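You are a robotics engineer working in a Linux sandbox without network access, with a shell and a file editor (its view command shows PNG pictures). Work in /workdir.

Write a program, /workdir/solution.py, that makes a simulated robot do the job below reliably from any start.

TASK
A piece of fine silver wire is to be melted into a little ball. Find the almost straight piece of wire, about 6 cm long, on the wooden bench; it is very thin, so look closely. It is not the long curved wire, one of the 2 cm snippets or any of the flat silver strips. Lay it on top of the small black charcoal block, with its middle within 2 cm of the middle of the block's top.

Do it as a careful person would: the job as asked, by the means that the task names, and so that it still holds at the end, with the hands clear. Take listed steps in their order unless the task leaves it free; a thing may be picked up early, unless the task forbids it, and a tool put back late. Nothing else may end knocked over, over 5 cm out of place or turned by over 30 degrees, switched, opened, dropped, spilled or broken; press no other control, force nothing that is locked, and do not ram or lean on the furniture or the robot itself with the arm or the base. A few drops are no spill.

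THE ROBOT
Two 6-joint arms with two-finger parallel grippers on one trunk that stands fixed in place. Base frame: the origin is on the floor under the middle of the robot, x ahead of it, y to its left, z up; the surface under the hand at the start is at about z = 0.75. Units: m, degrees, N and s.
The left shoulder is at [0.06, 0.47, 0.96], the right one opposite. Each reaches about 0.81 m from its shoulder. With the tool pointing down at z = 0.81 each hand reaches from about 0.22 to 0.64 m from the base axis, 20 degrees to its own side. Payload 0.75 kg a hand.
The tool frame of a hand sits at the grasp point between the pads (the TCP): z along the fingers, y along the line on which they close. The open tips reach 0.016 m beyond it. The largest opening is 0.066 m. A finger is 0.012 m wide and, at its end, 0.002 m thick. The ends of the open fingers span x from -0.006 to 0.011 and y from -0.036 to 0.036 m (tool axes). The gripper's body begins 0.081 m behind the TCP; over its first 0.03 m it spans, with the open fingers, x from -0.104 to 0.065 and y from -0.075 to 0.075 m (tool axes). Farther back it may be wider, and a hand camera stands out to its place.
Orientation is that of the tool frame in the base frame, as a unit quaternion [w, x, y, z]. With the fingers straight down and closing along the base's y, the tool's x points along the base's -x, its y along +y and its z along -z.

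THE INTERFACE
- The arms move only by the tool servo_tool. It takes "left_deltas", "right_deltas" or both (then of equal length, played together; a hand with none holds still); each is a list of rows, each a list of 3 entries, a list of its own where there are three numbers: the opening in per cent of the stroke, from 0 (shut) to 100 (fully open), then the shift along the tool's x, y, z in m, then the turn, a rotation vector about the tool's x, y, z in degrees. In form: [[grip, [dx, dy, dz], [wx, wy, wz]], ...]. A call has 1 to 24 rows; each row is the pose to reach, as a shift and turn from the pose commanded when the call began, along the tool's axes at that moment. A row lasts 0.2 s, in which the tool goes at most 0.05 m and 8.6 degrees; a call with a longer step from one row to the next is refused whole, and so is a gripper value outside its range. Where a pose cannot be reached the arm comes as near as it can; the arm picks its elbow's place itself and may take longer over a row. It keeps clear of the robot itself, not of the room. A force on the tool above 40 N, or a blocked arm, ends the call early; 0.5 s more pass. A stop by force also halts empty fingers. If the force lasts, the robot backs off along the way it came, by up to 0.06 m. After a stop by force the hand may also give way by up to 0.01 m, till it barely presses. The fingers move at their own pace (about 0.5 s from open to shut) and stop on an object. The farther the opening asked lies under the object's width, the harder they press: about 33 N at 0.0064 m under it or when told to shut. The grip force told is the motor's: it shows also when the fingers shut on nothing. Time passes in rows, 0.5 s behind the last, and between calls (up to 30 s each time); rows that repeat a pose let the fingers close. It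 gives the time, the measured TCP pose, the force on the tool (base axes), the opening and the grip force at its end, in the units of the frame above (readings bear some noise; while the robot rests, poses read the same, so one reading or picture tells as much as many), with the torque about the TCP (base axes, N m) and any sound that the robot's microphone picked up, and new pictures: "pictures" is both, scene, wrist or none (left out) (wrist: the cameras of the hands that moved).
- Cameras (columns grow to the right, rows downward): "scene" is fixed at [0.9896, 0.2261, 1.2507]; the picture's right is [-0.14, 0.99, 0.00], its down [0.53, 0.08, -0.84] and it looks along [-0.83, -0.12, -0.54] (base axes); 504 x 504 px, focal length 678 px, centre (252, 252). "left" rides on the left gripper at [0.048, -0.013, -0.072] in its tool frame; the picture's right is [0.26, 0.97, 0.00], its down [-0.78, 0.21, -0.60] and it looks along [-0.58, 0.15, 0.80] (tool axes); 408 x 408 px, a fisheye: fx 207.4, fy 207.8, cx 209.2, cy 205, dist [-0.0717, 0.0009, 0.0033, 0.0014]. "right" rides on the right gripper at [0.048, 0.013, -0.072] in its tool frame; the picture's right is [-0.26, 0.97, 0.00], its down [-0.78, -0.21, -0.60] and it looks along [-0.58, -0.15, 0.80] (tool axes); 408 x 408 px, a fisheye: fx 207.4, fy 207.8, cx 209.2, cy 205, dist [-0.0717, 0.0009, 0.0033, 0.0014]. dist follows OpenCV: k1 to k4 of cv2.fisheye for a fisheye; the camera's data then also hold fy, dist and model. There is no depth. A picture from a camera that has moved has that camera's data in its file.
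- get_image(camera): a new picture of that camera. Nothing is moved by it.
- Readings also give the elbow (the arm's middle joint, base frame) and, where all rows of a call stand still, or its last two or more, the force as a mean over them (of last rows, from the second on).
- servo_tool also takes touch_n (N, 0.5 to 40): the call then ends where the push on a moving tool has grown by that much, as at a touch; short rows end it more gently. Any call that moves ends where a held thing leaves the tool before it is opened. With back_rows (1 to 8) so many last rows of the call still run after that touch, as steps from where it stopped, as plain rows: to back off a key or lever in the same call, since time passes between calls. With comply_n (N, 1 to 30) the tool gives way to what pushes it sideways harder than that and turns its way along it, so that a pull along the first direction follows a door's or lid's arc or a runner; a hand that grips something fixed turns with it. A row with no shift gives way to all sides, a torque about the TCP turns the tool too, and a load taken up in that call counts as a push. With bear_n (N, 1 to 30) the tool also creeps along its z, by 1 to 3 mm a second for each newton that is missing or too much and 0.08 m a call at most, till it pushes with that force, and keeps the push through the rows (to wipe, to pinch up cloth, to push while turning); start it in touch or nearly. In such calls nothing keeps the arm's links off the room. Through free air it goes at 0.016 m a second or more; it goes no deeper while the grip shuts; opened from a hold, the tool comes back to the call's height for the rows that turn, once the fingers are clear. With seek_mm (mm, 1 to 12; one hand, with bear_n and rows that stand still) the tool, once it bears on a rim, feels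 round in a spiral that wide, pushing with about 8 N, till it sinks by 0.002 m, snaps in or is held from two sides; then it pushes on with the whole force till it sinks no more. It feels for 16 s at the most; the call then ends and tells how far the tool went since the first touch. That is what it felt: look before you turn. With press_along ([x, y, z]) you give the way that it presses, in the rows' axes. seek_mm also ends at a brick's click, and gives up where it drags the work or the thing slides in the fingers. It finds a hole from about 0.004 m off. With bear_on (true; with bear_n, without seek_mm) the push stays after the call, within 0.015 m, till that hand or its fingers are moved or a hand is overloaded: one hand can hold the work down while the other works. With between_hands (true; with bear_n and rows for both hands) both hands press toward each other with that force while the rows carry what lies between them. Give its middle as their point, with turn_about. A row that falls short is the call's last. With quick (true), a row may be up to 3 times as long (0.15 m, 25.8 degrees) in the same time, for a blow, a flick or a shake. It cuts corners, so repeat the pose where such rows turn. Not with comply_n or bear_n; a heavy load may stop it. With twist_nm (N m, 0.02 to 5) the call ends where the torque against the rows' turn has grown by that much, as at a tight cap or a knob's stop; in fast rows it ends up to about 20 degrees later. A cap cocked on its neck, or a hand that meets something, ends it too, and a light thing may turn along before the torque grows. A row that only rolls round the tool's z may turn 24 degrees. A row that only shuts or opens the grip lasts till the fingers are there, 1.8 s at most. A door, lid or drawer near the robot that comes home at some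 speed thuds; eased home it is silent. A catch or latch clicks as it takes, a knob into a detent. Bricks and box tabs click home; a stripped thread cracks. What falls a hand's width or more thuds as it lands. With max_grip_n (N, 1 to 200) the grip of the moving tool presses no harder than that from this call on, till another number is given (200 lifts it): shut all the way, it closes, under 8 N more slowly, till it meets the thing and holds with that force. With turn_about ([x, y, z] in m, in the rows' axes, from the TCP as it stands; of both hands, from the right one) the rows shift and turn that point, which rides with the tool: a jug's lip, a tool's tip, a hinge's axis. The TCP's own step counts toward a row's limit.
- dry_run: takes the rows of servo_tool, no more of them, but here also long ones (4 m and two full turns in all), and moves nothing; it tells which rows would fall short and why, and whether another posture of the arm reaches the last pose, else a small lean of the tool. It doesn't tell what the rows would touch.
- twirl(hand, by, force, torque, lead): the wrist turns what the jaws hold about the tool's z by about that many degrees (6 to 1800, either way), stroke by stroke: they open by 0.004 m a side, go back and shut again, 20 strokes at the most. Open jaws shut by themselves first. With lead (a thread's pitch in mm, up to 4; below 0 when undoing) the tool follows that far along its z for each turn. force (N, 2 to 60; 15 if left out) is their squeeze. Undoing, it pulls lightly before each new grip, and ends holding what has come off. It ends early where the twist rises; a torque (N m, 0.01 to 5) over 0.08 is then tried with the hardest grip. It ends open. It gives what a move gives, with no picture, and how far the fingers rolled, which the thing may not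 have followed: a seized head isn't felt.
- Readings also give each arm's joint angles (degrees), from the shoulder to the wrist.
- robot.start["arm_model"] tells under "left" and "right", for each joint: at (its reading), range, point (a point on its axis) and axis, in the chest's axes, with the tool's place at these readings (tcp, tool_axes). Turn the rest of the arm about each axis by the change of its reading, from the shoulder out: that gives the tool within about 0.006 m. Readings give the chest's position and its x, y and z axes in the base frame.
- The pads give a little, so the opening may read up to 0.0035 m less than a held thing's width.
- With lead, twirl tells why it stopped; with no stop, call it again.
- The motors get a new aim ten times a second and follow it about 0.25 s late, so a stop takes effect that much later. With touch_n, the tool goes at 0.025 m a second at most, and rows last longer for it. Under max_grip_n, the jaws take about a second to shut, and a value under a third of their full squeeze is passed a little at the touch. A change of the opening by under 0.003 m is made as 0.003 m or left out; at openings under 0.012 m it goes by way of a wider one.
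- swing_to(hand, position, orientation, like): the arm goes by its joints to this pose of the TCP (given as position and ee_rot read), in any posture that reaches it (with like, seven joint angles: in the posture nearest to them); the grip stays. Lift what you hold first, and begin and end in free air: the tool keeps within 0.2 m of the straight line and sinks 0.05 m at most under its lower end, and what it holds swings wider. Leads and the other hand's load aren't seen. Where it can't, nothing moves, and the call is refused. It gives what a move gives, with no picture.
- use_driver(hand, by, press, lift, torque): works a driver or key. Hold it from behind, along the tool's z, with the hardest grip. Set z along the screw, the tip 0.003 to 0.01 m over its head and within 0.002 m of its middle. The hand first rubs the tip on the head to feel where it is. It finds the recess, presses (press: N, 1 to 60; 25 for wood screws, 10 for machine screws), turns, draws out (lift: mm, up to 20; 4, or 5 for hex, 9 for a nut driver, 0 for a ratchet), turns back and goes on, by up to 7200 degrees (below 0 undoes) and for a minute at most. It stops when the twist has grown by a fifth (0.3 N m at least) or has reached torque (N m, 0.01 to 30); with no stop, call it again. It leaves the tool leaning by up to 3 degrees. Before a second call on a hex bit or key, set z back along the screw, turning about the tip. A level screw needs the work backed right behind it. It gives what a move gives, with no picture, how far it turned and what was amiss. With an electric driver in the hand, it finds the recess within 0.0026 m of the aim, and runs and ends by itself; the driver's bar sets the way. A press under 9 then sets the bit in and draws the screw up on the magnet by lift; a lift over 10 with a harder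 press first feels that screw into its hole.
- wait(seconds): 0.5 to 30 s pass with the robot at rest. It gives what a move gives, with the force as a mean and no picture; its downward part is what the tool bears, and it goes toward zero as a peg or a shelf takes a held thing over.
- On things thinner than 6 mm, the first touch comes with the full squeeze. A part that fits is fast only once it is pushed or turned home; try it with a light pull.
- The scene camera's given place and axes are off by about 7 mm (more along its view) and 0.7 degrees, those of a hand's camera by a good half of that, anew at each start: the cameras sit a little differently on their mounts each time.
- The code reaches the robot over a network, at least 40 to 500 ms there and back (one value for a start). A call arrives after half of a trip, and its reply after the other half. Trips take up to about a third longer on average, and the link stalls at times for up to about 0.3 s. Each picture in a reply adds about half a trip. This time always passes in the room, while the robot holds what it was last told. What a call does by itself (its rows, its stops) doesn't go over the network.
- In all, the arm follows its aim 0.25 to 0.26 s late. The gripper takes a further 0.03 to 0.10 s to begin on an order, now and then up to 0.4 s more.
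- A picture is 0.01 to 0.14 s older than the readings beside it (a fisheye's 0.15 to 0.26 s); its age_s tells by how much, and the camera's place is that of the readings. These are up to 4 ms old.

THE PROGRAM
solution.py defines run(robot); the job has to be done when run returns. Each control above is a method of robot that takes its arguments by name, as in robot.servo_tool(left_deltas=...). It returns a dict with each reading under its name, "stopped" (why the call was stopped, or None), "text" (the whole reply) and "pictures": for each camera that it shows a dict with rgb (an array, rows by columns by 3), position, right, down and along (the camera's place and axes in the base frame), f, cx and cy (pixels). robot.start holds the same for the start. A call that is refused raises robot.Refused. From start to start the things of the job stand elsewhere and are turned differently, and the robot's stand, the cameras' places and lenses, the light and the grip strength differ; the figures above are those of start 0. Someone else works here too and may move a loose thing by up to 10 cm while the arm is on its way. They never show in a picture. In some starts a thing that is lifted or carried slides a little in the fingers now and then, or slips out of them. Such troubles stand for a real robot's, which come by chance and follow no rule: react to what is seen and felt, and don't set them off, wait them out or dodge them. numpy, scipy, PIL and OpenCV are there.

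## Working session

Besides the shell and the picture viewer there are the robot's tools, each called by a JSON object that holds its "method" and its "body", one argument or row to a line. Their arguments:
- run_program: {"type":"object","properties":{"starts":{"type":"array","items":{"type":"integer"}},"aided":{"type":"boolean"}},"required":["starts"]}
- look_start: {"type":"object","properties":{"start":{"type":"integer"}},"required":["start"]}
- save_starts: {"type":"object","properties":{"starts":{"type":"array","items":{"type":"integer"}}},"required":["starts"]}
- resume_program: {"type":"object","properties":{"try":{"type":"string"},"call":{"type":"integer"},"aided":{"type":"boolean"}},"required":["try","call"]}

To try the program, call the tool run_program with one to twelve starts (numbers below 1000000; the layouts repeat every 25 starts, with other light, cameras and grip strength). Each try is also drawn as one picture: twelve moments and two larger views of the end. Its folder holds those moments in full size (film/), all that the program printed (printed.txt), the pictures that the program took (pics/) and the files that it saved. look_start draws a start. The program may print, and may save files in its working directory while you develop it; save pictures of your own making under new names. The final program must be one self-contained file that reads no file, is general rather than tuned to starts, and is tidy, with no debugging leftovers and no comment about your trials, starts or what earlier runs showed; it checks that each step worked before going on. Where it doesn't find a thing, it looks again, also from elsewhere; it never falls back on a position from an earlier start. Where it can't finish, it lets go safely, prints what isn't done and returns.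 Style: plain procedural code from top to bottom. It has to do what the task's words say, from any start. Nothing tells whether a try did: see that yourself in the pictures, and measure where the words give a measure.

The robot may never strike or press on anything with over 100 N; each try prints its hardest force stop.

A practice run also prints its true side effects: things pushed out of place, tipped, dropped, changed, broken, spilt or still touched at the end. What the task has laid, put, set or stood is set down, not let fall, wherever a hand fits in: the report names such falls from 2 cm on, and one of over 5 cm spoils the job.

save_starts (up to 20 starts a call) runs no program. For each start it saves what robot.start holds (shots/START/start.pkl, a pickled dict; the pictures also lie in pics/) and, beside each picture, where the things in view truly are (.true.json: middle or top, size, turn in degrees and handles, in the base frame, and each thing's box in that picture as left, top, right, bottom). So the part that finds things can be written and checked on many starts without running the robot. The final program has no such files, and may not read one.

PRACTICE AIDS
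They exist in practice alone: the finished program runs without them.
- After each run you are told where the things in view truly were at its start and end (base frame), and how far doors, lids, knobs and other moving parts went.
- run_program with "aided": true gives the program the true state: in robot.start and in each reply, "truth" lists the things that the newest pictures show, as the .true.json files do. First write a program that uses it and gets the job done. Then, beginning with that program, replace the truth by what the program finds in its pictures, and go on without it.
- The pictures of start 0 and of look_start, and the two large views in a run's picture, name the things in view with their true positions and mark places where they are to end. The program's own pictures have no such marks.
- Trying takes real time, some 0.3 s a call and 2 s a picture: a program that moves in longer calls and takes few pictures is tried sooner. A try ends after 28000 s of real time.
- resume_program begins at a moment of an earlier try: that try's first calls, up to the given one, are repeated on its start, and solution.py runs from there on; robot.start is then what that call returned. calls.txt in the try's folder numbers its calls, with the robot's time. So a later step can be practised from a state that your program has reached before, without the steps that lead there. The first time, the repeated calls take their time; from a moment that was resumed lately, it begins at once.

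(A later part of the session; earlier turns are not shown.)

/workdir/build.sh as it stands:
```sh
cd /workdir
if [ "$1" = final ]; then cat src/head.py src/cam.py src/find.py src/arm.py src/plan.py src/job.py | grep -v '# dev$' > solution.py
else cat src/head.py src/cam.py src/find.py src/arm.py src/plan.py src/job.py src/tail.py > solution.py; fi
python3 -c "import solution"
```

```bash
cd /workdir; cat src/find.py
```

```text
# ---------------------------------------------------------------- what is on the bench

def shown(view, points):
    return sample(view, view['clear'], points) > 0.99


def median(image, size):
    """A median filter for values between 0 and 1."""
    return blur(cv2.medianBlur(np.clip(image * 255, 0, 255).astype(np.uint8), size).astype(np.float32), 1.5) / 255


def solid(mask, radius):
    mask = cv2.morphologyEx(mask.astype(np.uint8), cv2.MORPH_CLOSE, disc(3))
    return cv2.morphologyEx(mask, cv2.MORPH_OPEN, disc(radius))


def find_bulky(views):
    """The cells of the map where most views show no wood: thick things, and what lies beyond the bench."""
    weights = [shown(view, MAP) / pixel_size(view, MAP) for view in views]
    wood = sum(weight * sample(view, view['wood'], MAP) for view, weight in zip(views, weights))
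    return solid(wood <= 0.3 * sum(weights), 2) > 0


def find_shiny(views):
    """How clearly each cell shows metal: it stands out from the wood and, unlike the grain, differs between views."""
    details, weights = [], []
    for view in views:
        light = sample(view, view['light'], MAP, cv2.INTER_CUBIC) / 5.6
        covered = cv2.dilate(solid(sample(view, view['wood'], MAP) < 0.5, 8), disc(4))
        size = pixel_size(view, MAP)
        details.append(np.clip((light - median(light, 15)) * 5.6, -0.4, 0.4))
        weights.append((shown(view, MAP) & (size < 0.0028) & (covered == 0)) / (size * 1000) ** 2)
    weights = np.array(weights) / np.maximum(sum(weights), 1e-6)
    power = (weights * np.square(details)).sum(0)
    change = np.sqrt(np.maximum(power - (weights * details).sum(0) ** 2, 0))
    return sum(share * sign / np.maximum(median(sign * 4, 41) / 4, floor)
               for share, sign, floor in ((0.6, change, 0.01), (0.4, np.sqrt(power), 0.025))).astype(np.float32)


def find_small(shiny):
    """The cells under small and thin things: 1 where they show clearly, less where it may be grain."""
    groups, count = ndimage.label(blur(np.minimum(shiny, 6), 0.8) > 2.5, np.ones((3, 3)))
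    mass = ndimage.sum_labels(np.clip(shiny - 2.5, 0, 3), groups, np.arange(count + 1))
    return np.where(groups > 0, np.interp(mass[groups], [10, 45], [0, 1]), 0)


def patch(middle, heading, along, across):
    """Points about the middle: columns run along the heading, rows to its left."""
    return middle + np.asarray(along)[None, :, None] * unit(heading) + np.asarray(across)[:, None, None] * unit(heading + 90)


def read_map(image, points):
    cells = ((points - MAP[0, 0]) * 1000).astype(np.float32)
    return cv2.remap(image.astype(np.float32), cells[..., 1], cells[..., 0], cv2.INTER_LINEAR)


def footprint(views, looks, heights, unseen):
    """How much each cell has a look at all these heights, as under an upright thing."""
    total, weights = 1e-3 * unseen, 1e-3
    for view in views:
        layers, image = [MAP + height * UP for height in heights], looks(view['colour']).astype(np.float32)
        weight = np.min([shown(view, layer) for layer in layers], 0) / (pixel_size(view, MAP) * 1000) ** 2
        total, weights = total + weight * np.min([sample(view, image, layer) for layer in layers], 0), weights + weight
    return (total / weights).astype(np.float32)


def dark_grey(colour):
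    return np.clip(-colour[..., 0] / 0.8, 0, 0.5) + np.clip(-colour[..., 1] / 0.2, -0.3, 0.5)


def teal(colour):
    return (colour[..., 1] < -0.7) & (colour[..., 2] > 0.15)


def find_block(views):
    """The dark grey oblong of the block's size, with bench on at least three sides: its middle, heading and score."""
    grey = footprint(views, dark_grey, (0.002, 0.01, 0.018), 0.4)
    top = footprint(views, lambda colour: colour[..., 0], (BLOCK[2],), 0)
    mottled = np.clip(np.abs(blur(top, 1) - median((top + 3) / 4, 15) * 4 + 3) / 0.1, 0, 1) * (grey > 0.4)
    offsets = np.dstack(np.mgrid[-50:51, -50:51]) / 1000
    best = dict(score=-1)
    for heading in range(-90, 90, 5):
        along, across = offsets @ unit(heading)[:2], offsets @ unit(heading + 90)[:2]

        def mean(left, right, low, high, image=grey):
            inside = (along > left) & (along < right) & (across > low) & (across < high)
            return cv2.filter2D(image, -1, inside / inside.sum())

        a, b = BLOCK[:2] / 2
        sides = np.sort([mean(a, a + 0.009, -b, b), mean(-a - 0.009, -a, -b, b),
                         mean(-a, a, b, b + 0.009), mean(-a, a, -b - 0.009, -b)], 0)
        score = mean(-a, a, -b, b) - 0.6 * sides.mean(0) - 0.4 * sides[2]
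        score *= 0.5 + mean(0.006 - a, a - 0.006, 0.006 - b, b - 0.006, mottled)
        cell = np.unravel_index(score.argmax(), score.shape)
        if score[cell] > best['score']:
            best = dict(at=MAP[cell], heading=heading, score=float(score[cell]))
    return best


def find_torch(views):
    """Where the blowtorch stands, by its teal tank; None if it is not seen."""
    tank = blur(footprint(views, teal, (0.024, 0.092), 0), 8)
    return MAP[np.unravel_index(tank.argmax(), tank.shape)] if tank.max() > 0.05 else None


def find_edge(views):
    """The bench's near edge as a point on it and the heading that leads in over the bench."""
    points = []
    for view in views:
        light, wood = sample(view, view['light'], MAP[:200]), sample(view, view['wood'], MAP[:200]) > 0.5
        seen = shown(view, MAP[:200]) & (pixel_size(view, MAP[:200]) < 0.002)
        for j in range(150, 500, 4):
            i = np.argmax(np.convolve(wood[:, j], np.ones(25), 'valid') > 23)
            if i >= 8 and seen[i - 8:i + 8, j].all():
                points.append(MAP[i - 4 + np.gradient(light[:, j])[i - 4:i + 4].argmax(), j])
    if len(points) < 20:
        raise Stuck("the bench's edge was not found")
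    x, y, _ = np.array(points).T
    fit = least_squares(lambda line: line[0] + line[1] * y - x, [np.median(x), 0], loss='cauchy', f_scale=0.001).x
    return dict(at=level([fit[0], 0]), heading=-np.degrees(np.arctan(fit[1])))


def arc(wire, along):
    """Points of the wire, so far along it from its middle."""
    along = np.asarray(along, float)[..., None]
    bow = wire['side'] * WIRE_BOW * (2 * along / WIRE_LENGTH) ** 2
    return wire['at'] + along * unit(wire['heading']) + bow * unit(wire['heading'] + 90)


def thin_lines(view, points, bare):
    """How much each point of a half-millimetre patch looks like a thin line along its rows, and where it is seen.

    Only wood counts as a ground for the line, except in the bare cells of the map.
    """
    light = sample(view, view['light'], points, cv2.INTER_CUBIC)
    ground = np.maximum(sample(view, view['plain'], points), read_map(bare, points))
    seen = cv2.erode(ground * sample(view, view['clear'], points), np.ones((1, 3))) > 0.9
    middle = points[len(points) // 2, points.shape[1] // 2]
    near = int(np.clip(round(3400 * np.linalg.norm(view['at'] - middle) / view['f'][0]), 3, 5))
    sides = [np.roll(cv2.blur(light, (7, 1)), shift, 0) for shift in (near, -near, near + 3, -near - 3)]
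    darkest = np.minimum(np.minimum(*sides[:2]), np.minimum(*sides[2:]) + 0.04)
    lightest = np.maximum(np.maximum(*sides[:2]), np.maximum(*sides[2:]) - 0.04)
    line = cv2.dilate(np.maximum(np.maximum(darkest - light, light - lightest), 0), np.ones((2, 5)))
    noise = sum(np.roll(cv2.blur(line, (3, 7)), shift, 0) for shift in (7, -7)) / 2
    line = np.minimum(line / np.maximum(4 * noise, 0.2), 1)
    return line, np.roll(seen, near + 3, 0) & np.roll(seen, -near - 3, 0)


def runs_on(lines, wire, step):
    """How strongly a line goes on past the ends of this arc, straight or round a bend, as on the long wire."""
    along, across = np.arange(0.003, 0.016, step), np.arange(-10, 11) * step
    ends = [max(lines(patch(arc(wire, end * WIRE_LENGTH / 2), wire['heading'] + 90 - 90 * end + bend, along, across))[8:13].mean(1).max()
                for bend in range(-50, 51, 10)) for end in (1, -1)]
    return 0.6 * max(min(ends) - 0.3, 0) + 0.2 * max(max(ends) - 0.3, 0)


def find_wires(lines, middle, reach, headings, step):
    """Arcs of the short wire's length and bow that have a line on them but none beside or beyond them, best first."""
    found, span = [], np.arange(-reach - 0.042, reach + 0.042, step)
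    for heading in headings:
        points = patch(middle, heading, span, span)
        line = cv2.blur(lines(points), (round(0.005 / step), 1))
        near = np.linalg.norm(points - middle, axis=2) < reach
        for side in (1, -1):
            def part(along):
                across = side * WIRE_BOW * (2 * along / WIRE_LENGTH) ** 2
                return np.roll(line, (-round(across / step), -round(along / step)), (0, 1))

            quarters = [sum(part((k + i - 5.5) * WIRE_LENGTH / 12) for i in range(3)) / 3 for k in (0, 3, 6, 9)]
            on = 0.6 * np.mean(quarters, 0) + 0.4 * np.min(quarters, 0)
            beside = np.mean([np.roll(on, round(shift / step), 0) for shift in (-0.0045, -0.003, 0.003, 0.0045)], 0)
            beyond = cv2.dilate(np.maximum(*[part(end * 0.0335) + part(end * 0.0385) for end in (1, -1)]) / 2, np.ones((3, 1)))
            score = np.where(near, on - beside - 0.5 * np.maximum(beyond - beside, 0), -1)
            for _ in range(3):
                i, j = np.unravel_index(score.argmax(), score.shape)
                found.append(dict(at=points[i, j].copy(), heading=heading, side=side, score=float(score[i, j])))
                score[np.ix_(np.abs(span - span[i]) < 0.004, np.abs(span - span[j]) < 0.03)] = -1
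    wires = []
    for wire in sorted(found, key=lambda wire: -wire['score']):
        taken = [arc(other, np.linspace(-0.04, 0.04, 41)) for other in wires]
        if len(wires) < 12 and all(np.linalg.norm(points - wire['at'], axis=1).min() > 0.003 for points in taken):
            wires.append(dict(wire, score=wire['score'] - runs_on(lines, wire, step)))
    return sorted(wires, key=lambda wire: -wire['score'])


def along_arc(lines, wire, along):
    """The strength of the line at these places along the arc, less that of a doubtful one."""
    points = arc(wire, along) + np.arange(-20, 21)[:, None, None] * 0.0005 * unit(wire['heading'] + 90)
    return lines(points, 0.45)[19:22].max(0) - 0.45


def fit_ends(lines, wire):
    """Shifts the wire along its arc to where the line begins and ends."""
    along = np.arange(-84, 85) * 0.0005
    gain = np.convolve(along_arc(lines, wire, along), np.abs(along) <= WIRE_LENGTH / 2, 'same')
    shift = np.average(along, weights=np.exp(3 * (gain - gain.max())))
    bend = np.degrees(8 * wire['side'] * WIRE_BOW * shift / WIRE_LENGTH ** 2)
    return dict(wire, at=arc(wire, shift), heading=wire['heading'] + bend)


def shiny_lines(shiny, points):
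    """The same for a millimetre patch of the map."""
    metal = np.minimum(read_map(shiny, points), 8)
    sides = np.maximum(*[np.roll(cv2.blur(metal, (5, 1)), shift, 0) for shift in (2, -2)])
    return cv2.dilate(np.clip((metal - sides - 0.4) / (0.6 + 0.35 * sides), 0, 1), np.ones((1, 3)))
```

```bash
cd /workdir; cat src/arm.py src/plan.py
```

```text
# ---------------------------------------------------------------- the left arm

JOINTS = [0, 1, 3, 4, 5, 6]
DEAD_BAND = np.array([0.3, 2.4, 0.7, 0.5, 0.7, 0.5])
SHOULDER = np.eye(6)[1]
PRESS = 6
arm = {}


def read_pose(reply, hand='left'):
    w, x, y, z = reply[hand + '_ee_rot']
    return np.array(reply[hand + '_position'], float), Rotation.from_quat([x, y, z, w]).as_matrix()


def tool_axes(heading, lean=0.0, toward=None):
    """Fingers down, closing across the heading; a lean points them toward the heading or another bearing."""
    tilt = turn(-np.radians(lean) * unit((heading if toward is None else toward) + 90))
    return tilt @ turn([0, 0, np.radians(heading)]) @ np.diag([-1.0, 1.0, -1.0])


def forward(angles):
    """Tool position, tool axes and Jacobian (per degree) at these joint angles."""
    model = arm['model']
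    axes, origin, links = np.eye(3), np.zeros(3), []
    for joint, angle in zip(JOINTS, angles):
        axis = np.array(model['axis'][joint]) / np.linalg.norm(model['axis'][joint])
        point = np.array(model['point'][joint])
        links.append((axes @ axis, axes @ point + origin))
        bend = turn(axis * np.radians(angle - model['at'][joint]))
        origin = origin + axes @ (point - bend @ point)
        axes = axes @ bend
    tcp = axes @ np.array(model['tcp']) + origin
    jacobian = np.radians([np.r_[np.cross(axis, tcp - point), axis] for axis, point in links]).T
    return tcp + arm['chest'], axes @ Rotation.from_matrix(np.array(model['tool_axes']).T).as_matrix(), jacobian


def inverse(position, axes, angles):
    angles = np.array(angles, float)
    for _ in range(25):
        at, turned, jacobian = forward(angles)
        step = np.linalg.solve(jacobian, np.r_[position - at, rotation(axes @ turned.T)])
        angles += step * min(1, 20 / (np.abs(step).max() + 1e-9))
        if np.abs(step).max() < 1e-4:
            break
    return angles


def joints():
    return inverse(*read_pose(arm['reply']), np.array(arm['reply']['left_joint angles'])[JOINTS])


def command_joints():
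    return inverse(*arm['command'], joints())


def tip_pose():
    """Where the middle of the fingertips truly is, and the tool's true axes."""
    position, axes = read_pose(arm['reply'])
    return position + axes @ arm['tip'] + arm['shift'], arm['twist'] @ axes


def shoulder_place():
    return arm['chest'] + arm['model']['point'][1]


def wrist_place(tip, axes):
    """Where the wrist has to be for this pose of the fingertips, from the shoulder."""
    return tip - arm['shift'] - arm['twist'].T @ axes @ (arm['tip'] + [0, 0, 0.2]) - shoulder_place()


def joints_for(tip, axes):
    wrist, axes = wrist_place(tip, axes), arm['twist'].T @ axes
    wrist *= min(1, 0.602 / np.linalg.norm(wrist))
    guess = [-bearing(wrist), 30, 95, 0, 55, wrap(bearing(-axes[:, 0]) - bearing(wrist))]
    return inverse(shoulder_place() + wrist + 0.2 * axes[:, 2], axes, guess)


def play(robot, poses, **options):
    """Sends (grip, position, axes) rows, and keeps track of the pose that is commanded."""
    for first in range(0, len(poses), 24):
        position, axes = arm['command']
        part = poses[first:first + 24]
        rows = [[grip, list(axes.T @ (at - position)), list(np.degrees(rotation(axes.T @ turned)))]
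                for grip, at, turned in part]
        arm['reply'] = robot.servo_tool(left_deltas=rows, **options)
        arm['command'], arm['grip'] = part[-1][1:], part[-1][0]
        if arm['reply']['stopped']:
            arm['command'] = read_pose(arm['reply'])
            return False
    return True


def move_joints(robot, angles, grip, step=0.03, hold=1, ahead=0, **options):
    """Moves the command to these joint angles; a first row takes it ahead by the joints' play."""
    start = command_joints() + ahead
    (position, axes, _), (at, turned, _) = forward(start), forward(angles)
    count = int(np.ceil(max(np.linalg.norm(at - position) / step, np.linalg.norm(rotation(turned @ axes.T)) / 0.11, 1)))
    shares = np.minimum(np.arange(int(np.abs(ahead).max() < 0.5), count + hold + 1) / count, 1)
    return play(robot, [(grip,) + forward(start + (angles - start) * share)[:2] for share in shares], **options)


def steer(robot, goal, grip, **options):
    """One move to these joint angles, with each joint's sag and friction allowed for."""
    before = joints()
    way = np.sign(goal - before)
    moving = np.abs(goal - before) > [0.06, 0.12, 0.12, 0.18, 0.18, 0.36]
    command = command_joints()
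    angles = np.where(moving, goal + arm['sag'] + way * DEAD_BAND / 2, command)
    ahead = moving * np.clip(angles - command - (goal - before), -DEAD_BAND, DEAD_BAND)
    free = move_joints(robot, angles, grip, ahead=ahead, **options)
    if free:
        arm['sag'] += np.where(moving, np.clip(0.75 * (goal - joints()), -1.5, 1.5), 0)
    return free


def go(robot, tip, axes, grip, **options):
    return steer(robot, joints_for(tip, axes), grip, **options)


def settle(robot, goal, grip, within=0.0012, **options):
    """Repeats the move till the fingertips are there, but not against something that holds them up."""
    (position, axes, _), sag, heights = forward(goal), arm['sag'].copy(), []
    for _ in range(6):
        free = steer(robot, goal, grip, **options)
        at, turned = read_pose(arm['reply'])
        miss = np.abs((at - position) * [1, 1, 0.6]).max()
        heights.append(at[2] - position[2])
        if not free or (len(heights) > 2 and min(heights[-3:]) > 0.002 and np.ptp(heights[-3:]) < 0.001):
            arm['sag'] = sag
            return False
        if miss < within and np.abs(rotation(turned @ axes.T)).max() < 8 * within:
            break
    return miss < 3 * within


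def pressing(force):
    return dict(bear_n=force, press_along=list(arm['command'][1].T @ [0, 0, -1.0]))


def touch_down(robot, tip, axes, grip):
    """Lands the fingertips there: the last millimetres by the shoulder alone, which keeps them from drifting."""
    goal = joints_for(tip, axes)
    if not settle(robot, goal - 0.7 * SHOULDER, grip, step=0.008):
        return False
    angles = command_joints()
    angles[1] = goal[1] + arm['sag'][1] + DEAD_BAND[1] / 2 + 0.8
    if not move_joints(robot, angles, grip, step=0.005):
        return False
    return play(robot, [(grip,) + arm['command']] * 4, **pressing(PRESS)) and tip_pose()[0][2] < BENCH_Z + 0.005


def drag_lead(way):
    """How far the command must run ahead of fingertips that slide this way: shift and turn."""
    outward = unit(bearing(tip_pose()[0] - shoulder_place()))
    sideways = np.cross([0, 0, 1], outward)
    inward = (1 - np.clip(way @ outward / 0.3, -1, 1)) / 2
    return np.r_[-0.008 * inward * outward + 0.009 * (way @ sideways) * sideways,
                 np.radians(1.3 * inward * sideways + 0.55 * (way @ sideways) * outward)]


def slide_command(robot, change, count, **options):
    position, axes = arm['command']
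    tip = position + axes @ arm['tip']
    poses = []
    for share in np.r_[np.arange(1, count + 1) / count, 1]:
        turned = turn(change[3:] * share) @ axes
        poses.append((arm['grip'], tip + change[:3] * share - turned @ arm['tip'], turned))
    return play(robot, poses, **options)


def drag(robot, path):
    """Slides the pressing fingertips through the (tip, axes) poses of the path."""
    lead, last = np.zeros(6), tip_pose()
    for tip, axes in path:
        at, turned = tip_pose()
        ahead = np.r_[(tip - last[0]) * [1, 1, 0], rotation(axes @ last[1].T)]
        behind = np.r_[(last[0] - at) * [1, 1, 0], rotation(last[1] @ turned.T)]
        way = ahead[:3] + behind[:3]
        wanted = drag_lead(way / max(np.linalg.norm(way), 0.003))
        change = ahead + 0.6 * behind + wanted - lead
        count = int(np.ceil(max(np.linalg.norm(change[:3]) / 0.003, np.linalg.norm(change[3:]) / 0.04, 1)))
        if not slide_command(robot, change, count, **pressing(PRESS)):
            return False
        lead, last = wanted, (tip, axes)
    return True


def slack():
    """How the command differs from the measured pose: shift of the fingertips over the bench, and turn."""
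    (position, axes), (at, turned) = arm['command'], read_pose(arm['reply'])
    return np.r_[(position + axes @ arm['tip'] - at - turned @ arm['tip']) * [1, 1, 0], rotation(axes @ turned.T)]


def lift_off(robot, rest):
    """Takes the pull off the fingertips, then raises them by the shoulder alone, so that nothing is dragged."""
    slide_command(robot, rest - slack(), 2, **pressing(3))
    arm['command'] = np.r_[arm['command'][0][:2], read_pose(arm['reply'])[0][2]], arm['command'][1]
    free = move_joints(robot, command_joints() - 4 * SHOULDER, arm['grip'], step=0.008)
    angles = command_joints()
    lag = joints()[1] + arm['sag'][1] - DEAD_BAND[1] / 2 - angles[1]
    arm['command'] = arm['command'][0] + [0, 0, lag * forward(angles)[2][2, 1]], arm['command'][1]
    return free


# ---------------------------------------------------------------- where the hand and the wire may go

SPAN = 0.017
BODY = np.array([[x, side * y, -height] for side in (1, -1) for height in (0.096, 0.14) for x, y in
                 ((-0.11, 0.055), (-0.11, 0), (-0.07, 0.06), (-0.06, 0), (-0.035, 0.075), (0, 0.075), (0, 0),
                  (0.035, 0.075), (0.068, 0.035), (0.068, 0))] + [[0.06, -0.013, -0.08]])
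FINGERS = np.array([[x * height, y * (0.017 + height * 0.55), -height] for x in (-0.4, 0.4) for y in (-1, 0, 1)
                    for height in (0, 0.03, 0.06)])
PLACES = MAP[20:460:3, 100:580:3]
HEADINGS = np.arange(-90, 90, 7.5)
bench = {}


def clearance(tip, axes):
    """How far the hand stays from the torch, wherever its nozzle points, and above the other tall things."""
    points = tip + np.r_[BODY, FINGERS] @ axes.T
    room = 0.05
    if 'tall' in bench:
        body = points[None, :len(BODY)]
        room = np.where(read_map(bench['tall'], body) > 0.5, body[..., 2] - BENCH_Z - 0.075, room).min()
        near = np.abs(in_block(bench['block'], points)) < BLOCK[:2] / 2 + 0.006
        room = np.where(near.all(1), points[:, 2] - BENCH_Z - BLOCK[2] + 0.002, room).min()
    if bench.get('torch') is not None:
        out, height = np.linalg.norm((points - bench['torch'])[:, :2], axis=1), points[:, 2] - BENCH_Z
        for beyond in (np.c_[out - 0.028, height - 0.155], np.c_[out - 0.068, np.abs(height - 0.125) - 0.012]):
            room = min(room, (np.linalg.norm(np.maximum(beyond, 0), axis=1) + np.minimum(beyond.max(1), 0)).min())
    return room


def strain(tip, axes):
    """How awkward a pose is: stretched out, close to something, or with the wrist rolled near its stop."""
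    wrist = wrist_place(tip, axes)
    reach, roll = np.linalg.norm(wrist), abs(wrap(bearing(-axes[:, 0]) - bearing(wrist)))
    return (40 * max(reach - 0.565, 0) + 400 * max(reach - 0.597, 0) + 100 * max(0.02 - clearance(tip, axes), 0)
            + max(roll - 140, 0) / 10 + max(roll - 168, 0))


def depth(points):
    """How far in from the bench's near edge."""
    return (points - bench['edge']['at']) @ unit(bench['edge']['heading'])


def stretch(points):
    return np.linalg.norm((points - shoulder_place() - arm['shift'])[..., :2], axis=-1)


def must_lean(points):
    """Where the hand cannot stand upright, for want of reach or for the torch."""
    far = stretch(points) > 0.588
    return far if bench['torch'] is None else far | (np.linalg.norm(points - bench['torch'], axis=-1) < 0.15)


def in_block(block, points):
    """How far from the block's middle, along it and across it."""
    return (points - block['at']) @ np.array([unit(block['heading']), unit(block['heading'] + 90)]).T


def beside_block(block, margin):
    return (np.abs(in_block(block, MAP)) < BLOCK[:2] / 2 + margin).all(2)


def beside_wire(wire, margin):
    cells = np.ones(MAP.shape[:2], np.uint8)
    line = (arc(wire, np.linspace(-WIRE_LENGTH / 2, WIRE_LENGTH / 2, 9)) - MAP[0, 0])[:, 1::-1] * 1000
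    cv2.polylines(cells, [line.round().astype(np.int32)], False, 0)
    return ndimage.distance_transform_edt(cells) < margin * 1000


def nearness(cells):
    gap = ndimage.distance_transform_edt(~cells) if cells.any() else np.full(cells.shape, 99.0)
    return 8 * cells + np.exp(-gap / 2) + 0.02 * np.exp(-gap / 8)


def plan_routes():
    """For each place and heading of the wire, the next one on the safest way to the edge, where it lies square."""
    things, thick = bench['things'], cv2.dilate(bench['thick'].astype(np.uint8), disc(7)) > 0
    for_wire = np.maximum(nearness(things > 0.7), 0.05 * nearness(things > 0.2))
    for_fingers = np.maximum(2 * for_wire, nearness(thick))
    offsets = np.dstack(np.mgrid[-32:33, -32:33]) / 1000
    inside, leaning, cost = depth(PLACES), must_lean(PLACES), []
    for heading in HEADINGS:
        along, across = np.abs(offsets @ unit(heading)[:2]), np.abs(offsets @ unit(heading + 90)[:2])
        wire, fingers = (along < WIRE_LENGTH / 2) & (across < 0.0015), (np.abs(along - SPAN - 0.001) < 0.0015) & (across < 0.006)
        risk = cv2.filter2D(for_wire, -1, wire / 3) + cv2.filter2D(for_fingers, -1, fingers / 3)
        cost.append(1 + 3 * np.maximum(read_map(risk, PLACES), 0))
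    cost = np.array(cost) + np.interp(stretch(PLACES), [0.56, 0.59, 0.68, 0.72], [0, 3, 8, 200])
    cost += np.interp(inside, [0.015, 0.027], [300, 0])
    nodes = np.arange(cost.size).reshape(cost.shape)
    links = [(nodes, np.roll(nodes, 1, 0), 6 * (cost + np.roll(cost, 1, 0)) + 1e5 * leaning)]
    rows, columns = inside.shape
    for i, j in ((1, 0), (0, 1), (1, 1), (1, -1), (2, 1), (2, -1), (1, 2), (1, -2)):
        here = np.s_[..., :rows - i, max(-j, 0):columns - max(j, 0)]
        there = np.s_[..., i:, max(j, 0):columns - max(-j, 0)]
        sideways = np.sin(np.radians(bearing((i, j)) - HEADINGS))[:, None, None] ** 2
        links.append((nodes[here], nodes[there], 3 * np.hypot(i, j) * (cost[here] + cost[there] + 40 * sideways * leaning[here])))
    starts, ends, lengths = [np.concatenate([link[k].ravel() for link in links]) for k in range(3)]
    square = np.abs(HEADINGS - bench['edge']['heading'])[:, None, None] < 4
    goals = square & (np.abs(inside - 0.03) < 0.0016) & (np.abs(stretch(PLACES) - 0.46) < 0.1) & (cost < 4)
    if not goals.any():
        raise Stuck("there is no free place at the bench's edge")
    graph = sparse.csr_matrix((lengths, (starts, ends)), shape=(cost.size, cost.size))
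    bench['next'] = dijkstra(graph, directed=False, indices=nodes[goals], return_predecessors=True, min_only=True)[1]
    bench['cost'] = cost


def route_from(wire):
    """The planned way of the wire as rows of x, y, heading and cost."""
    cell = np.clip(np.round((wire['at'] - PLACES[0, 0])[:2] / 0.003), 0, np.array(PLACES.shape[:2]) - 1).astype(int)
    node = np.ravel_multi_index((round((wire['heading'] + 90) / 7.5) % len(HEADINGS), *cell), bench['cost'].shape)
    route, heading = [], wire['heading']
    while node >= 0:
        k, i, j = np.unravel_index(node, bench['cost'].shape)
        heading += wrap(HEADINGS[k] - heading, 180)
        route.append([*PLACES[i, j, :2], heading, bench['cost'][k, i, j]])
        node = bench['next'][node]
    return ndimage.uniform_filter1d(np.array(route + route[-1:] * 2), 5, axis=0, mode='nearest')
```

```bash
cd /workdir; cat src/job.py; cat src/tail.py
```

```text
# ---------------------------------------------------------------- moving about and looking

OPEN, SPREAD, AJAR, SHUT = 100, 52, 18, 0
HOVER = 0.033
NOWHERE = np.zeros(MAP.shape[:2], np.float32)
SURVEY = [(0.42, 0.05, 0.94, -45, 10), (0.58, 0.13, 0.94, -30, 15), (0.47, 0.24, 0.94, -30, -5),
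          (0.52, 0.18, 0.86, -10, -5), (0.47, 0.07, 0.86, -40, 0), (0.37, 0.0, 0.86, -45, -10),
          (0.36, 0.1, 0.86, -110, 0), (0.37, 0.19, 0.86, 0, -10)]


def crossing(tip, axes, height):
    """Poses on a level, straight way from above the fingertips to above the goal."""
    here, first, last = tip_pose()[0], joints(), joints_for(tip, axes)
    count = int(np.ceil(max(np.linalg.norm((tip - here)[:2]) / 0.06, np.abs(last - first)[3:].max() / 45, 1)))
    return [(level(here + share * (tip - here), height), arm['twist'] @ forward(first + share * (last - first))[1])
            for share in np.linspace(0, 1, count + 1)]


def travel(robot, tip, axes, grip):
    """Up, across and down to the goal; higher where the way would pass too close to the block or the torch."""
    here, turned = tip_pose()
    room = min(0.012, clearance(here, turned), clearance(tip, axes)) - 0.002
    for height in (0, BENCH_Z + 0.05, 0.93):
        way = crossing(tip, axes, max(here[2], tip[2], height))
        if min(clearance(*pose) for pose in way) > room:
            break
    way = way[int(way[0][0][2] - here[2] < 0.012):len(way) - int(way[-1][0][2] - tip[2] < 0.012)]
    return all(go(robot, *pose, grip, hold=0) for pose in way) and go(robot, tip, axes, grip, hold=2)


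def look(robot, reaches=(14, 5, 3)):
    """A picture from the hand. Where it can be fitted to the bench's grain, it also tells where the hand truly is."""
    view = make_view(robot.get_image(camera='left')['pictures']['left'])
    position, axes = read_pose(arm['reply'])
    tip, at, aim = position + axes @ arm['tip'], view['at'], view['axes']
    view['clear'] = clear_of_fingers(view, tip, axes, arm['reply']['left_finger_gap'])
    view['at'], view['axes'] = tip + arm['shift'] + arm['twist'] @ (at - tip), arm['twist'] @ aim
    fitted = register(view, bench['grain'], reaches) or register(view, bench['grain'], (35, 12, 5, 3))
    if fitted:
        arm['twist'] = fitted['axes'] @ aim.T
        arm['shift'] = fitted['at'] + arm['twist'] @ (tip - at) - tip
    else: note('no registration')  # dev
    LOG[-1].update(view=dict(at=(fitted or view)['at'], axes=(fitted or view)['axes'], fitted=bool(fitted)), pose=(position, axes, arm['reply']['left_finger_gap'], arm['tip']))  # dev
    return dict(fitted or view, fitted=bool(fitted))


def get_ready(robot):
    """Clears the scene camera's view, maps the bench's grain with it and finds the fingertips in the hand's camera."""
    start = robot.start
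    arm.update(model=start['arm_model']['left'], chest=np.array(start['chest position']), reply=start,
               command=read_pose(start), grip=OPEN, sag=np.array([0, -0.9, 0, 0, -0.2, 0]),
               tip=np.array([0.004, 0, 0.015]), shift=np.zeros(3), twist=np.eye(3))
    position, axes = read_pose(start, 'right')
    aside = axes.T @ (np.array([0.3, -0.38, 1.05]) - position)
    shares = np.linspace(0, 1, int(np.linalg.norm(aside) / 0.045) + 2)[1:]
    robot.servo_tool(right_deltas=[[OPEN, list(aside * share), [0, 0, 0]] for share in shares])
    go(robot, np.array([0.3, 0.45, 1.03]), tool_axes(0), OPEN)
    bench['scene'] = make_view(robot.get_image(camera='scene')['pictures']['scene'])
    bench['grain'] = wood_grain(bench['scene'])
    for x, y, z, heading, lean in SURVEY[:3]:
        go(robot, np.array([x, y, z]), tool_axes(heading, lean), OPEN, hold=3)
        view = make_view(robot.get_image(camera='left')['pictures']['left'])
        position, axes = read_pose(arm['reply'])
        tip, miss = find_fingertips(dict(view, at=axes.T @ (view['at'] - position), axes=axes.T @ view['axes']))
        note('tips', np.round(tip * 1000, 1), round(miss, 1))  # dev
        if miss < 2.5:
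            arm['tip'] = tip
            return
    raise Stuck("the fingertips were not found in the hand's camera")


def survey(robot, offset):
    """Looks over the bench from above, and finds its edge, the torch, the block and all that shines."""
    views = []
    for x, y, z, heading, lean in SURVEY:
        pose = np.array([x, y, z]) + offset, tool_axes(heading + 500 * offset[1], lean)
        if z < 0.9 and views and 'torch' not in bench:
            bench['torch'] = find_torch(views + [bench['scene']])
        if (z > 0.9 or 'torch' in bench) and clearance(*pose) > 0.015 and travel(robot, *pose, OPEN):
            views += [view for view in [look(robot, (25, 10, 4))] if view['fitted']]
    if len(views) < 3:
        raise Stuck("the hand's camera does not recognise the bench")
    if 'edge' not in bench:
        bench['scene'], *views = true_up(bench['scene'], views)
    grains = [wood_grain(view) for view in views + [bench['scene']]]
    seen = sum(grain[1] for grain in grains)
    bench['grain'] = sum(grain[0] for grain in grains) / np.maximum(seen, 1), np.minimum(seen, 1)
    bench.update(edge=find_edge(views), torch=find_torch(views), block=find_block(views), shiny=find_shiny(views))
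    on_bench, block = depth(MAP) > 0.006, bench['block']
    bulky = find_bulky(views) & on_bench & ~beside_block(block, 0.02)
    bench['tall'] = cv2.dilate(solid(bulky, 7), disc(25))
    bench['thick'] = (solid(bulky, 7) > 0) | beside_block(block, 0.002)
    bench['things'] = np.maximum(find_small(bench['shiny']) * on_bench * ~beside_block(block, 0.01), bulky | bench['thick'])
    note('survey', len(views), 'block', mm(block['at']), block['heading'], round(block['score'], 2), 'torch', mm(bench['torch']), 'edge', mm(bench['edge']['at'][0]))  # dev


def lines_in(views, others, bare):
    """The thin lines that these views show, leaving out those that belong to other things."""
    def lines(points, hidden=0.3):
        line, seen = np.array([thin_lines(view, points, bare) for view in views], np.float32).swapaxes(0, 1)
        line = np.sqrt((seen * line ** 2).sum(0) / np.maximum(seen.sum(0), 1))
        return np.where(seen.any(0) & (read_map(others, points) < 0.5), line, np.float32(hidden))

    return lines


def measure_wire(lines, guess, reach, swing):
    """The wire near its guessed place and heading."""
    wires = find_wires(lines, guess['at'], reach, guess['heading'] + np.arange(-swing, swing + 1, 2.5), 0.0005)
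    wire = max(wires, key=lambda wire: wire['score'] - 3 * np.linalg.norm(wire['at'] - guess['at']))
    return fit_ends(lines, find_wires(lines, wire['at'], 0.003, wire['heading'] + np.arange(-1.5, 2, 1), 0.0005)[0])


def look_at_wire(robot, wire, hold, others, reach=0.02, swing=25):
    """Hovers over the wire with the hand turned for this hold, and measures it; from two places if it shows dimly."""
    tip = hold['tip'] + 0.008 * unit(bearing(-hold['axes'][:, 0]))
    tip = level(tip + max(0.004 - depth(tip), 0) * unit(bench['edge']['heading']), BENCH_Z + HOVER)
    aside = [tip + way * 0.022 * unit(wire['heading']) for way in (1, -1)]
    aside = min(aside, key=lambda place: strain(place, hold['axes']) + (depth(place) < 0.004))
    views, found = [], dict(wire, score=0)
    for place in (tip, aside):
        if found['score'] < 0.55 and travel(robot, place, hold['axes'], hold['grip'] if hold.get('steps', 1) else OPEN):
            views.append(look(robot))
            found = measure_wire(lines_in(views, others, depth(MAP) < 0.004), wire, reach, swing)
            note('  look' + '2' * (len(views) - 1), mm(found['at'][:2]), round(found['heading']), found['side'], 'score %.2f' % found['score'], 'miss', mm([(found['at'] - wire['at']) @ unit(wire['heading']), (found['at'] - wire['at']) @ unit(wire['heading'] + 90)]), round(found['heading'] - wire['heading']), 'truth', wire_truth())  # dev
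    return found


def search_wire(robot):
    """Surveys the bench and looks closely at the likeliest lines, from other places too till one is the wire."""
    for offset in ([0, 0, 0], [-0.03, -0.05, 0], [0.01, 0.05, 0]):
        survey(robot, np.array(offset))
        guesses = find_wires(lambda points: np.where(depth(points) < 0.004, 0.35, shiny_lines(bench['shiny'], points)),
                             level([0.44, 0.09]), 0.25, np.arange(-90, 90, 2.5), 0.001)
        guesses = [guess for guess in guesses if depth(guess['at']) > 0
                   and read_map(bench['thick'], arc(guess, [np.linspace(-0.025, 0.025, 11)])).mean() < 0.15]
        note('guesses', *['%.2f%s' % (g['score'], mm(g['at'][:2])) for g in guesses[:4]])  # dev
        best = dict(score=0.95)
        for guess in guesses[:4]:
            things = bench['things'] * ~beside_wire(guess, 0.003)
            hold = pressing_hold(guess, must_lean(guess['at']))
            if guess['score'] + 0.75 < best['score'] or hold['strain'] > 8:
                continue
            wire = look_at_wire(robot, guess, hold, things, 0.01, 5)
            if wire['score'] > 0.35 and wire['score'] + guess['score'] > best['score']:
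                best = dict(score=wire['score'] + guess['score'], wire=wire, things=things * ~beside_wire(wire, 0.003))
        if 'wire' in best:
            bench['things'] = best['things']
            return best['wire']
    raise Stuck('the short wire was not found on the bench')


# ---------------------------------------------------------------- sliding the wire to the edge

def pressing_hold(wire, leaning, along=None, turning=0):
    """The easiest pose that presses on the wire: with spread fingers, or with shut ones on one spot."""
    spread = not leaning and along is None
    tip = arc(wire, [-SPAN, SPAN]).mean(0) if spread else arc(wire, along or 0)
    outward = wire['heading'] + 180 * (unit(wire['heading']) @ (tip - shoulder_place()) < 0)
    holds = []
    for heading in (wire['heading'] + 90, wire['heading'] - 90):
        for lean in (10, 16, 22, 28, 34) if leaning else (0,):
            axes = tool_axes(heading, lean, outward)
            cost = max(strain(tip, tool_axes(heading + change, lean, outward)) for change in (0, turning)) + lean / 30
            change = np.linalg.norm(rotation(axes @ tip_pose()[1].T))
            holds.append(dict(tip=tip + 0.001 * UP, axes=axes, grip=SPREAD if spread else SHUT, strain=cost + 0.15 * change))
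    return min(holds, key=lambda hold: hold['strain'])


def overhang(wire):
    """How far the wire's end stands out over the edge, and the wire's heading in over the bench."""
    skew = wrap(wire['heading'] - bench['edge']['heading'], 180)
    return WIRE_LENGTH / 2 - depth(wire['at']) / max(np.cos(np.radians(skew)), 0.1), bench['edge']['heading'] + skew


def next_hold(wire):
    """What to do next with the wire: a hold and the steps (x, y, heading) to slide it by, or none to pick it up."""
    out, inward = overhang(wire)
    skew, start = abs(inward - bench['edge']['heading']), np.r_[wire['at'][:2], wire['heading']]
    inner = np.sign(unit(wire['heading']) @ unit(inward))
    if skew < 22 and out > 0.014:
        tip = arc(wire, inner * (max(out - 0.015, 0.0015) - WIRE_LENGTH / 2))
        return dict(tip=tip, axes=tool_axes(inward + 180, 8), grip=AJAR, steps=[])
    if skew < 18 and out > -0.012:
        shift = (out - 0.019) * unit(inward)
        return dict(pressing_hold(wire, False, inner * 0.012), steps=[start + shift * share for share in (0.5, 1)])
    if depth(arc(wire, [-SPAN, SPAN])).min() < 0.006:
        shift = 0.012 * unit(bench['edge']['heading'])
        return dict(pressing_hold(wire, False, inner * 0.008), steps=[start + shift, start + 2 * shift])
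    route = route_from(wire)
    leaning = must_lean(level(route[0]))
    route[:, 2] = start[2] if leaning else route[:, 2]
    pace = np.abs(np.diff(route[:, :3], axis=0, prepend=route[:1, :3]))
    effort = np.cumsum(np.maximum(np.hypot(*pace[:, :2].T) / 0.045, pace[:, 2] / 35) * np.interp(route[:, 3], [3, 10], [1, 1.6]))
    last = max(np.searchsorted(effort, 1) - 1, 1)
    switch = [k for k in range(4, last) if must_lean(level(route[k])) != leaning]
    last = min([last] + [k + 2 for k in switch])
    count = int(np.ceil(effort[last] * 3.6)) or 1
    steps = [route[round(last * (k + 1) / count), :3] for k in range(count)]
    return dict(pressing_hold(wire, leaning, turning=steps[-1][2] - start[2]), steps=steps)


def slide(robot, wire, hold):
    """One stroke: lands on the wire, slides it by the hold's steps and lifts off. Gives where the wire should be."""
    landed = touch_down(robot, hold['tip'], hold['axes'], hold['grip'])
    rest, (tip, axes) = slack(), tip_pose()
    note('stroke grip', hold['grip'], 'tool', round(bearing(-axes[:, 0])), 'lean', round(np.degrees(np.arccos(-axes[2, 2]))), 'r %.3f' % stretch(tip), 'land', landed, mm([(tip - hold['tip']) @ unit(wire['heading']), (tip - hold['tip']) @ unit(wire['heading'] + 90), tip[2] - BENCH_Z]), 'to', mm(hold['steps'][-1][:2]), round(hold['steps'][-1][2]), 'n', len(hold['steps']))  # dev
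    if landed and abs((tip - hold['tip']) @ unit(wire['heading'] + 90)) < 0.0045:
        spins = [turn(np.radians(step[2] - wire['heading']) * UP) for step in hold['steps']]
        drag(robot, [(level(step) + spin @ (tip - wire['at']), spin @ hold['axes']) for step, spin in zip(hold['steps'], spins)])
        end, turned = tip_pose()
        spin = rotation(turned @ axes.T)[2] * (hold['grip'] == SPREAD)
        wire = dict(wire, at=level(end + turn(spin * UP) @ (wire['at'] - tip)), heading=wire['heading'] + np.degrees(spin))
    lift_off(robot, rest)
    return wire


def slide_to_edge(robot, wire):
    """Stroke by stroke, with a look before each, till the wire's end can be taken. None if the wire is lost."""
    plan_routes()
    pickle.dump({k: v for k, v in bench.items() if k in ('things', 'thick', 'edge', 'torch', 'block', 'shiny')}, open('bench%d.pkl' % len(LOG), 'wb'))  # dev
    for _ in range(45):
        hold = next_hold(wire)
        found = look_at_wire(robot, wire, hold, bench['things'])
        if found['score'] < 0.3:
            found = look_at_wire(robot, wire, dict(hold, grip=OPEN), bench['things'], 0.05, 60)
            if found['score'] < 0.35:
                return None
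        wire, hold = found, next_hold(found)
        tip, axes = tip_pose()
        if np.linalg.norm(rotation(hold['axes'] @ axes.T)) < 0.45 and np.linalg.norm((hold['tip'] - tip)[:2]) < 0.05:
            if not hold['steps']:
                return wire
            wire = slide(robot, wire, hold)
    raise Stuck('the wire could not be slid to the edge')


# ---------------------------------------------------------------- picking it up and laying it down

def wire_in_hand(view, held):
    """Where the wire's middle is, in tool axes, by the line that runs out from the fingers; None if there is none."""
    tip, axes = tip_pose()
    lines, fits = lines_in([view], NOWHERE, NOWHERE + 1), []
    root, heading = tip + axes @ held['root'], bearing(axes @ held['along'])
    along, across = np.arange(20, 124) * 0.0005, np.arange(-24, 25) * 0.0005
    for swing in range(-36, 37, 2):
        line = lines(patch(root, heading + swing, along, across), 0.45)
        strength = cv2.dilate(line[:, :50], np.ones((2, 1))).mean(1)
        row = 17 + strength[17:32].argmax()
        end = np.cumsum(line[row - 3:row + 4].max(0) - 0.6).argmax()
        middle = patch(root, heading + swing, [along[end] - WIRE_LENGTH / 2], [across[row]])[0, 0]
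        fits.append((strength[row] - np.median(strength), axes.T @ (middle - tip), axes.T @ unit(heading + swing)))
    score, middle, along = max(fits, key=lambda fit: fit[0])
    note('  in hand %.2f' % score, 'change', mm(middle - held['middle']), round(bearing(axes @ along) - heading), 'at', mm(tip + axes @ middle), wire_truth())  # dev
    if score < 0.35:
        return None
    return dict(held, middle=middle, along=along) if np.linalg.norm(middle - held['middle']) < 0.012 else held


def pick_up(robot, wire):
    """Takes the wire by the end that stands out, lifts it and brings it in over the bench. None if that fails."""
    hold, inward = next_hold(wire), unit(overhang(wire)[1])
    for place in (hold['tip'], hold['tip'] - 0.003 * inward):
        settle(robot, joints_for(place + 0.008 * UP, hold['axes']), AJAR, step=0.008)
        settle(robot, joints_for(place - 0.008 * UP, hold['axes']), AJAR, step=0.004)
        tip, axes = tip_pose()
        if tip[2] < BENCH_Z - 0.004:
            break
        note('did not get down', mm(tip - place))  # dev
    else:
        go(robot, tip + HOVER * UP, axes, AJAR, step=0.008)
        return None
    play(robot, [(SHUT,) + arm['command']] * 3)
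    tip, axes = tip_pose()
    held = dict(root=axes.T @ (level(tip) - tip), middle=axes.T @ (wire['at'] - tip), along=axes.T @ inward)
    note('gripped', mm(tip - hold['tip']), 'gap', arm['reply']['left_finger_gap'], arm['reply']['left_finger_force'], 'overhang', mm(overhang(wire)[0]), wire_truth())  # dev
    go(robot, level(tip, BENCH_Z + 0.008), axes, SHUT, step=0.005)
    go(robot, level(tip + 0.06 * inward, BENCH_Z + HOVER), axes, SHUT, step=0.012, hold=2)
    return wire_in_hand(look(robot), held) or wire_in_hand(nudge(robot), held)


def nudge(robot):
    """Another look from a little aside, in other light."""
    tip, axes = tip_pose()
    go(robot, tip, turn(0.3 * UP * np.sign(-joints()[5])) @ axes, arm['grip'], hold=2)
    return look(robot)


def laying_pose(held, block):
    """The easiest pose that holds the wire level, its middle over the block's and the fingertips just above the top."""
    along, poses = held['along'], []
    down = UP - along[2] * along
    down /= np.linalg.norm(down)
    upright, now = np.array([along, np.cross(-down, along), -down]), tip_pose()[1]
    for heading in range(-180, 180, 15):
        for roll in range(-30, 31, 6):
            axes = turn(np.radians(heading) * UP) @ turn([np.radians(roll), 0, 0]) @ upright
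            tip = level(block['at'] - axes @ held['middle'], BENCH_Z + BLOCK[2] + 0.003)
            askew = abs(np.sin(np.radians(heading - block['heading'])))
            change = np.linalg.norm(rotation(axes @ now.T))
            poses.append((strain(tip, axes) + abs(roll) / 40 + 0.6 * askew + 0.1 * change, tip, axes))
    note('lay strain %.1f' % min(p[0] for p in poses))  # dev
    return min(poses, key=lambda pose: pose[0])[1:]


def carry(robot, tip, axes):
    """Brings the held wire there low over the bench, so that it cannot fall far."""
    way = crossing(tip, axes, BENCH_Z + HOVER + 0.002)
    return all(go(robot, *pose, SHUT, step=0.02, hold=2 * (pose is way[-1])) for pose in way[1:])


def let_go(robot, tip, axes):
    """Lowers the fingertips to that place, opens them a little and rises."""
    settle(robot, joints_for(tip, axes), SHUT, step=0.004)
    note('down', mm(tip_pose()[0] - tip), wire_truth())  # dev
    play(robot, [(7,) + arm['command']] * 4)
    note('loose', arm['reply']['left_finger_gap'], wire_truth())  # dev
    go(robot, tip + 0.012 * UP, axes, AJAR, step=0.004)
    go(robot, tip + 0.03 * UP, axes, OPEN, hold=2)


def block_is_there(view, block):
    """Whether the top of the block shows where it is expected."""
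    points = patch(block['at'] + BLOCK[2] * UP, block['heading'], np.arange(-30, 31) / 1000, np.arange(-12, 13) / 1000)
    grey = sample(view, dark_grey(view['colour']).astype(np.float32), points)[shown(view, points)]
    note('  block seen', grey.size, np.round(np.percentile(grey, [10, 25, 50]), 2) if grey.size else '')  # dev
    return True or grey.size < 300 or np.percentile(grey, 25) > 0.5


def lay_down(robot, held):
    """Carries the wire to the block and sets it down there; back on the bench if the block is not found."""
    home = tip_pose()
    carry(robot, home[0] + 0.02 * unit(bench['edge']['heading']), laying_pose(held, bench['block'])[1])
    for _ in range(3):
        tip, axes = laying_pose(held, bench['block'])
        carry(robot, tip, axes)
        view = look(robot)
        held = wire_in_hand(view, held) or held
        note('tool', round(bearing(-axes[:, 0])), round(np.degrees(np.arccos(-axes[2, 2]))), 'block', mm(bench['block']['at']), mm(truth_of('charcoal block')['centre']))  # dev
        if block_is_there(view, bench['block']):
            let_go(robot, level(bench['block']['at'] - axes @ held['middle'], tip[2]), axes)
            return dict(at=bench['block']['at'] + BLOCK[2] * UP, heading=bearing(axes @ held['along']))
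        block = find_block([view])
        if block['score'] < 0.45 or np.linalg.norm(block['at'] - bench['block']['at']) > 0.12:
            break
        bench['block'] = block
    carry(robot, *home)
    let_go(robot, level(home[0], BENCH_Z + 0.003), home[1])
    return None


def lies_on_block(robot, laid):
    """Looks at the block's top from up to three places, till the wire is seen near its middle."""
    (tip, axes), views = tip_pose(), []
    for shift in (0.005, -0.02, 0.02):
        place = tip + shift * unit(laid['heading'] + 180) + abs(shift) * UP
        if strain(place, axes) < strain(tip, axes) + 3 and go(robot, place, axes, OPEN, hold=2):
            views.append(look(robot))
            wire = measure_wire(lines_in(views, NOWHERE, NOWHERE + 1), laid, 0.022, 35)
            note('laid %.2f' % wire['score'], mm(wire['at'] - laid['at']), wire_truth(), mm(truth_of('charcoal block')['centre']))  # dev
            if wire['score'] > 0.3 and np.linalg.norm(wire['at'] - laid['at']) < 0.018 and block_is_there(views[-1], bench['block']):
                return True
    return False


def do_job(robot):
    get_ready(robot)
    wire = None
    for _ in range(6):
        wire = slide_to_edge(robot, wire or search_wire(robot))
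        held = wire and pick_up(robot, wire)
        if held:
            wire, laid = None, lay_down(robot, held)
            if laid and lies_on_block(robot, laid):
                return
    raise Stuck('the wire did not stay in the fingers')


def run(robot):
    try:
        do_job(robot)
        print('Done: the wire lies on the charcoal block.')
    except (Stuck, robot.Refused) as reason:
        print('Not done: the wire is not seen to lie on the block;', reason)
        note('Not done:', reason)  # dev
    tip, axes = tip_pose()
    go(robot, level(tip, max(tip[2], 0.95)), axes, OPEN)


import pickle, time
LOG=[]
def note(*a): open('notes.txt','a').write(' '.join(str(x) for x in a)+'\n')
def mm(v): return np.round(np.array(v)*1000).astype(int).tolist()
def truth_of(name):
    for r in LOG[::-1]:
        for t in r.get('truth',[]):
            if t['name']==name: return t
def wire_truth():
    t=truth_of('short silver wire')
    return (mm(t['centre']),t.get('yaw'),t.get('tilt')) if t else None
class Spy:
    def __init__(s,robot): s.r=robot; s.start=robot.start; s.Refused=robot.Refused; LOG.append(robot.start)
    def __getattr__(s,n):
        def f(**k):
            r=getattr(s.r,n)(**k); LOG.append(r)
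            if r.get('stopped'): note('STOPPED',len(LOG)-1,r['stopped'][:70])
            return r
        return f
real_run=run
def run(robot):
    try: real_run(Spy(robot))
    finally:
        pickle.dump(LOG,open('log.pkl','wb'))
```

```bash
cd /workdir; sh build.sh; cat lab.py t4.py t3.py; ls runs | tail -3
```

```text
import pickle,numpy as np,cv2,time,glob,sys
for f in ('head','cam','find'): exec(open(f'src/{f}.py').read())
from tools import sheet,save
def views_of(run):
    L=pickle.load(open(f'runs/{run}/log.pkl','rb')); out=[]
    T={}
    for r in L:
        for t in r.get('truth',[]): T.setdefault(t['name'],t)
    scene=make_view([r for r in L[1:] if 'scene' in r.get('pictures',{})][0]['pictures']['scene'])
    for r in L:
        if 'view' in r:
            v=make_view(r['pictures']['left']); v['raw']=(v['at'],v['axes']); p,R,g,t=r['pose']; v['clear']=clear_of_fingers(v,p+R@t,R,g); v.update(r['view']); v['pose']=r.get('pose'); out.append(v)
    return scene,out,T
def ortho(v,img=None,z=0.75,box=np.s_[20:480,130:560]):
    return sample(v,v['rgb'] if img is None else img,MAP[box]+[0,0,z-0.75],cv2.INTER_CUBIC)[::-1,::-1]
for f in ('arm','plan'): exec(open(f'src/{f}.py').read())
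def set_arm(run):
    r=pickle.load(open(f'runs/{run}/log.pkl','rb'))[0]
    arm.update(model=r['arm_model']['left'],chest=np.array(r['chest position']),shift=np.zeros(3),twist=np.eye(3),tip=np.array([0.004,0,0.015]))
def draw_plan(wire,route,box=np.s_[30:430,150:530]):
    im=(np.dstack([bench['things'],bench['things'],np.maximum(bench['thick'],0.35*must_lean(MAP))])*255).astype('u1').copy()
    px=lambda p:(int(round((p[1]+.25)*1000)),int(round((p[0]-.2)*1000)))
    for x,y,h,c in route[::4]:
        p=level([x,y]); cv2.line(im,px(p-.029*unit(h)),px(p+.029*unit(h)),(0,200,0) if c<15 else (255,0,0),1)
    return im[box][::-1,::-1]
def note(*a): pass
exec(open('src/job.py').read())
def load_run(run):
    L=pickle.load(open(f'runs/{run}/log.pkl','rb'))
    fs=sorted(glob.glob(f'runs/{run}/bench*.pkl'),key=lambda f:int(f.split('bench')[-1][:-4]))
    bench.update(pickle.load(open(fs[0],'rb')) if fs else {}); set_arm(run)
    return L
def view_at(L,i):
    r=L[i]; v=make_view(r['pictures']['left']); p,R,g,t=r['pose']; v['clear']=clear_of_fingers(v,p+R@t,R,g); v.update(r['view']); return v
def looks(L): return [i for i,r in enumerate(L) if 'view' in r]
def wtruth(r):
    w=[t for t in r.get('truth',[]) if t['name']=='short silver wire']
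    return w[0] if w else None
exec(open('lab.py').read())
def show(run,a,b):
    L=load_run(run); tw=np.eye(3); sh=np.zeros(3)
    for i,r in enumerate(L[:b]):
        if 'view' in r:
            v=make_view(r['pictures']['left']); p,R,g,t=r['pose']; tip=p+R@t
            tw=r['view']['axes']@v['axes'].T; sh=r['view']['at']+tw@(tip-v['at'])-tip
        elif r.get('left_position') is not None and i>=a:
            p,R=read_pose(r); P=p+R@t+sh; A=tw@R; w=wtruth(r)
            print(i,np.round(P*1000-[0,0,750],1),'lev %.1f pitch %.1f h%d'%(np.degrees(A[2,1]),np.degrees(A[2,0]),wrap(bearing(-A[:,0])+90,180)),r['left_finger_gap'],r['left_contact_force'],w and (w['centre'],w['yaw'],w['tilt']))
show(sys.argv[1],int(sys.argv[2]),int(sys.argv[3]))
exec(open('lab.py').read())
def strokes(run,n=99):
    L=load_run(run); tw=np.eye(3); sh=np.zeros(3); cur=[]; k=0
    for i,r in enumerate(L):
        if 'view' in r:
            v=make_view(r['pictures']['left']); p,R,g,t=r['pose']; tip=p+R@t
            tw=r['view']['axes']@v['axes'].T; sh=r['view']['at']+tw@(tip-v['at'])-tip
            if cur and k<n:
                print(run[4:],i,' | '.join(cur)); k+=1
            cur=[]
        elif r.get('left_position') is not None and 'tip' in locals() and 0.03<r['left_finger_gap']<0.04:
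            p,R=read_pose(r); z=(p+R@t+sh)[2]-BENCH_Z; A=tw@R; w=wtruth(r)
            if z<0.0045 and w: cur.append('%.1f° h%d w%d%s'%(np.degrees(A[2,1]),wrap(bearing(-A[:,0])+90,180),wrap(w['yaw']+(23.5 if w['tilt']<90 else -23.5),180),'' if w['tilt']<10 else '*' if w['tilt']>170 else '~'))
for a in sys.argv[1:]:
    run,n=a.split(':'); strokes(run,int(n))
044_start2
044_start28
044_start32
```

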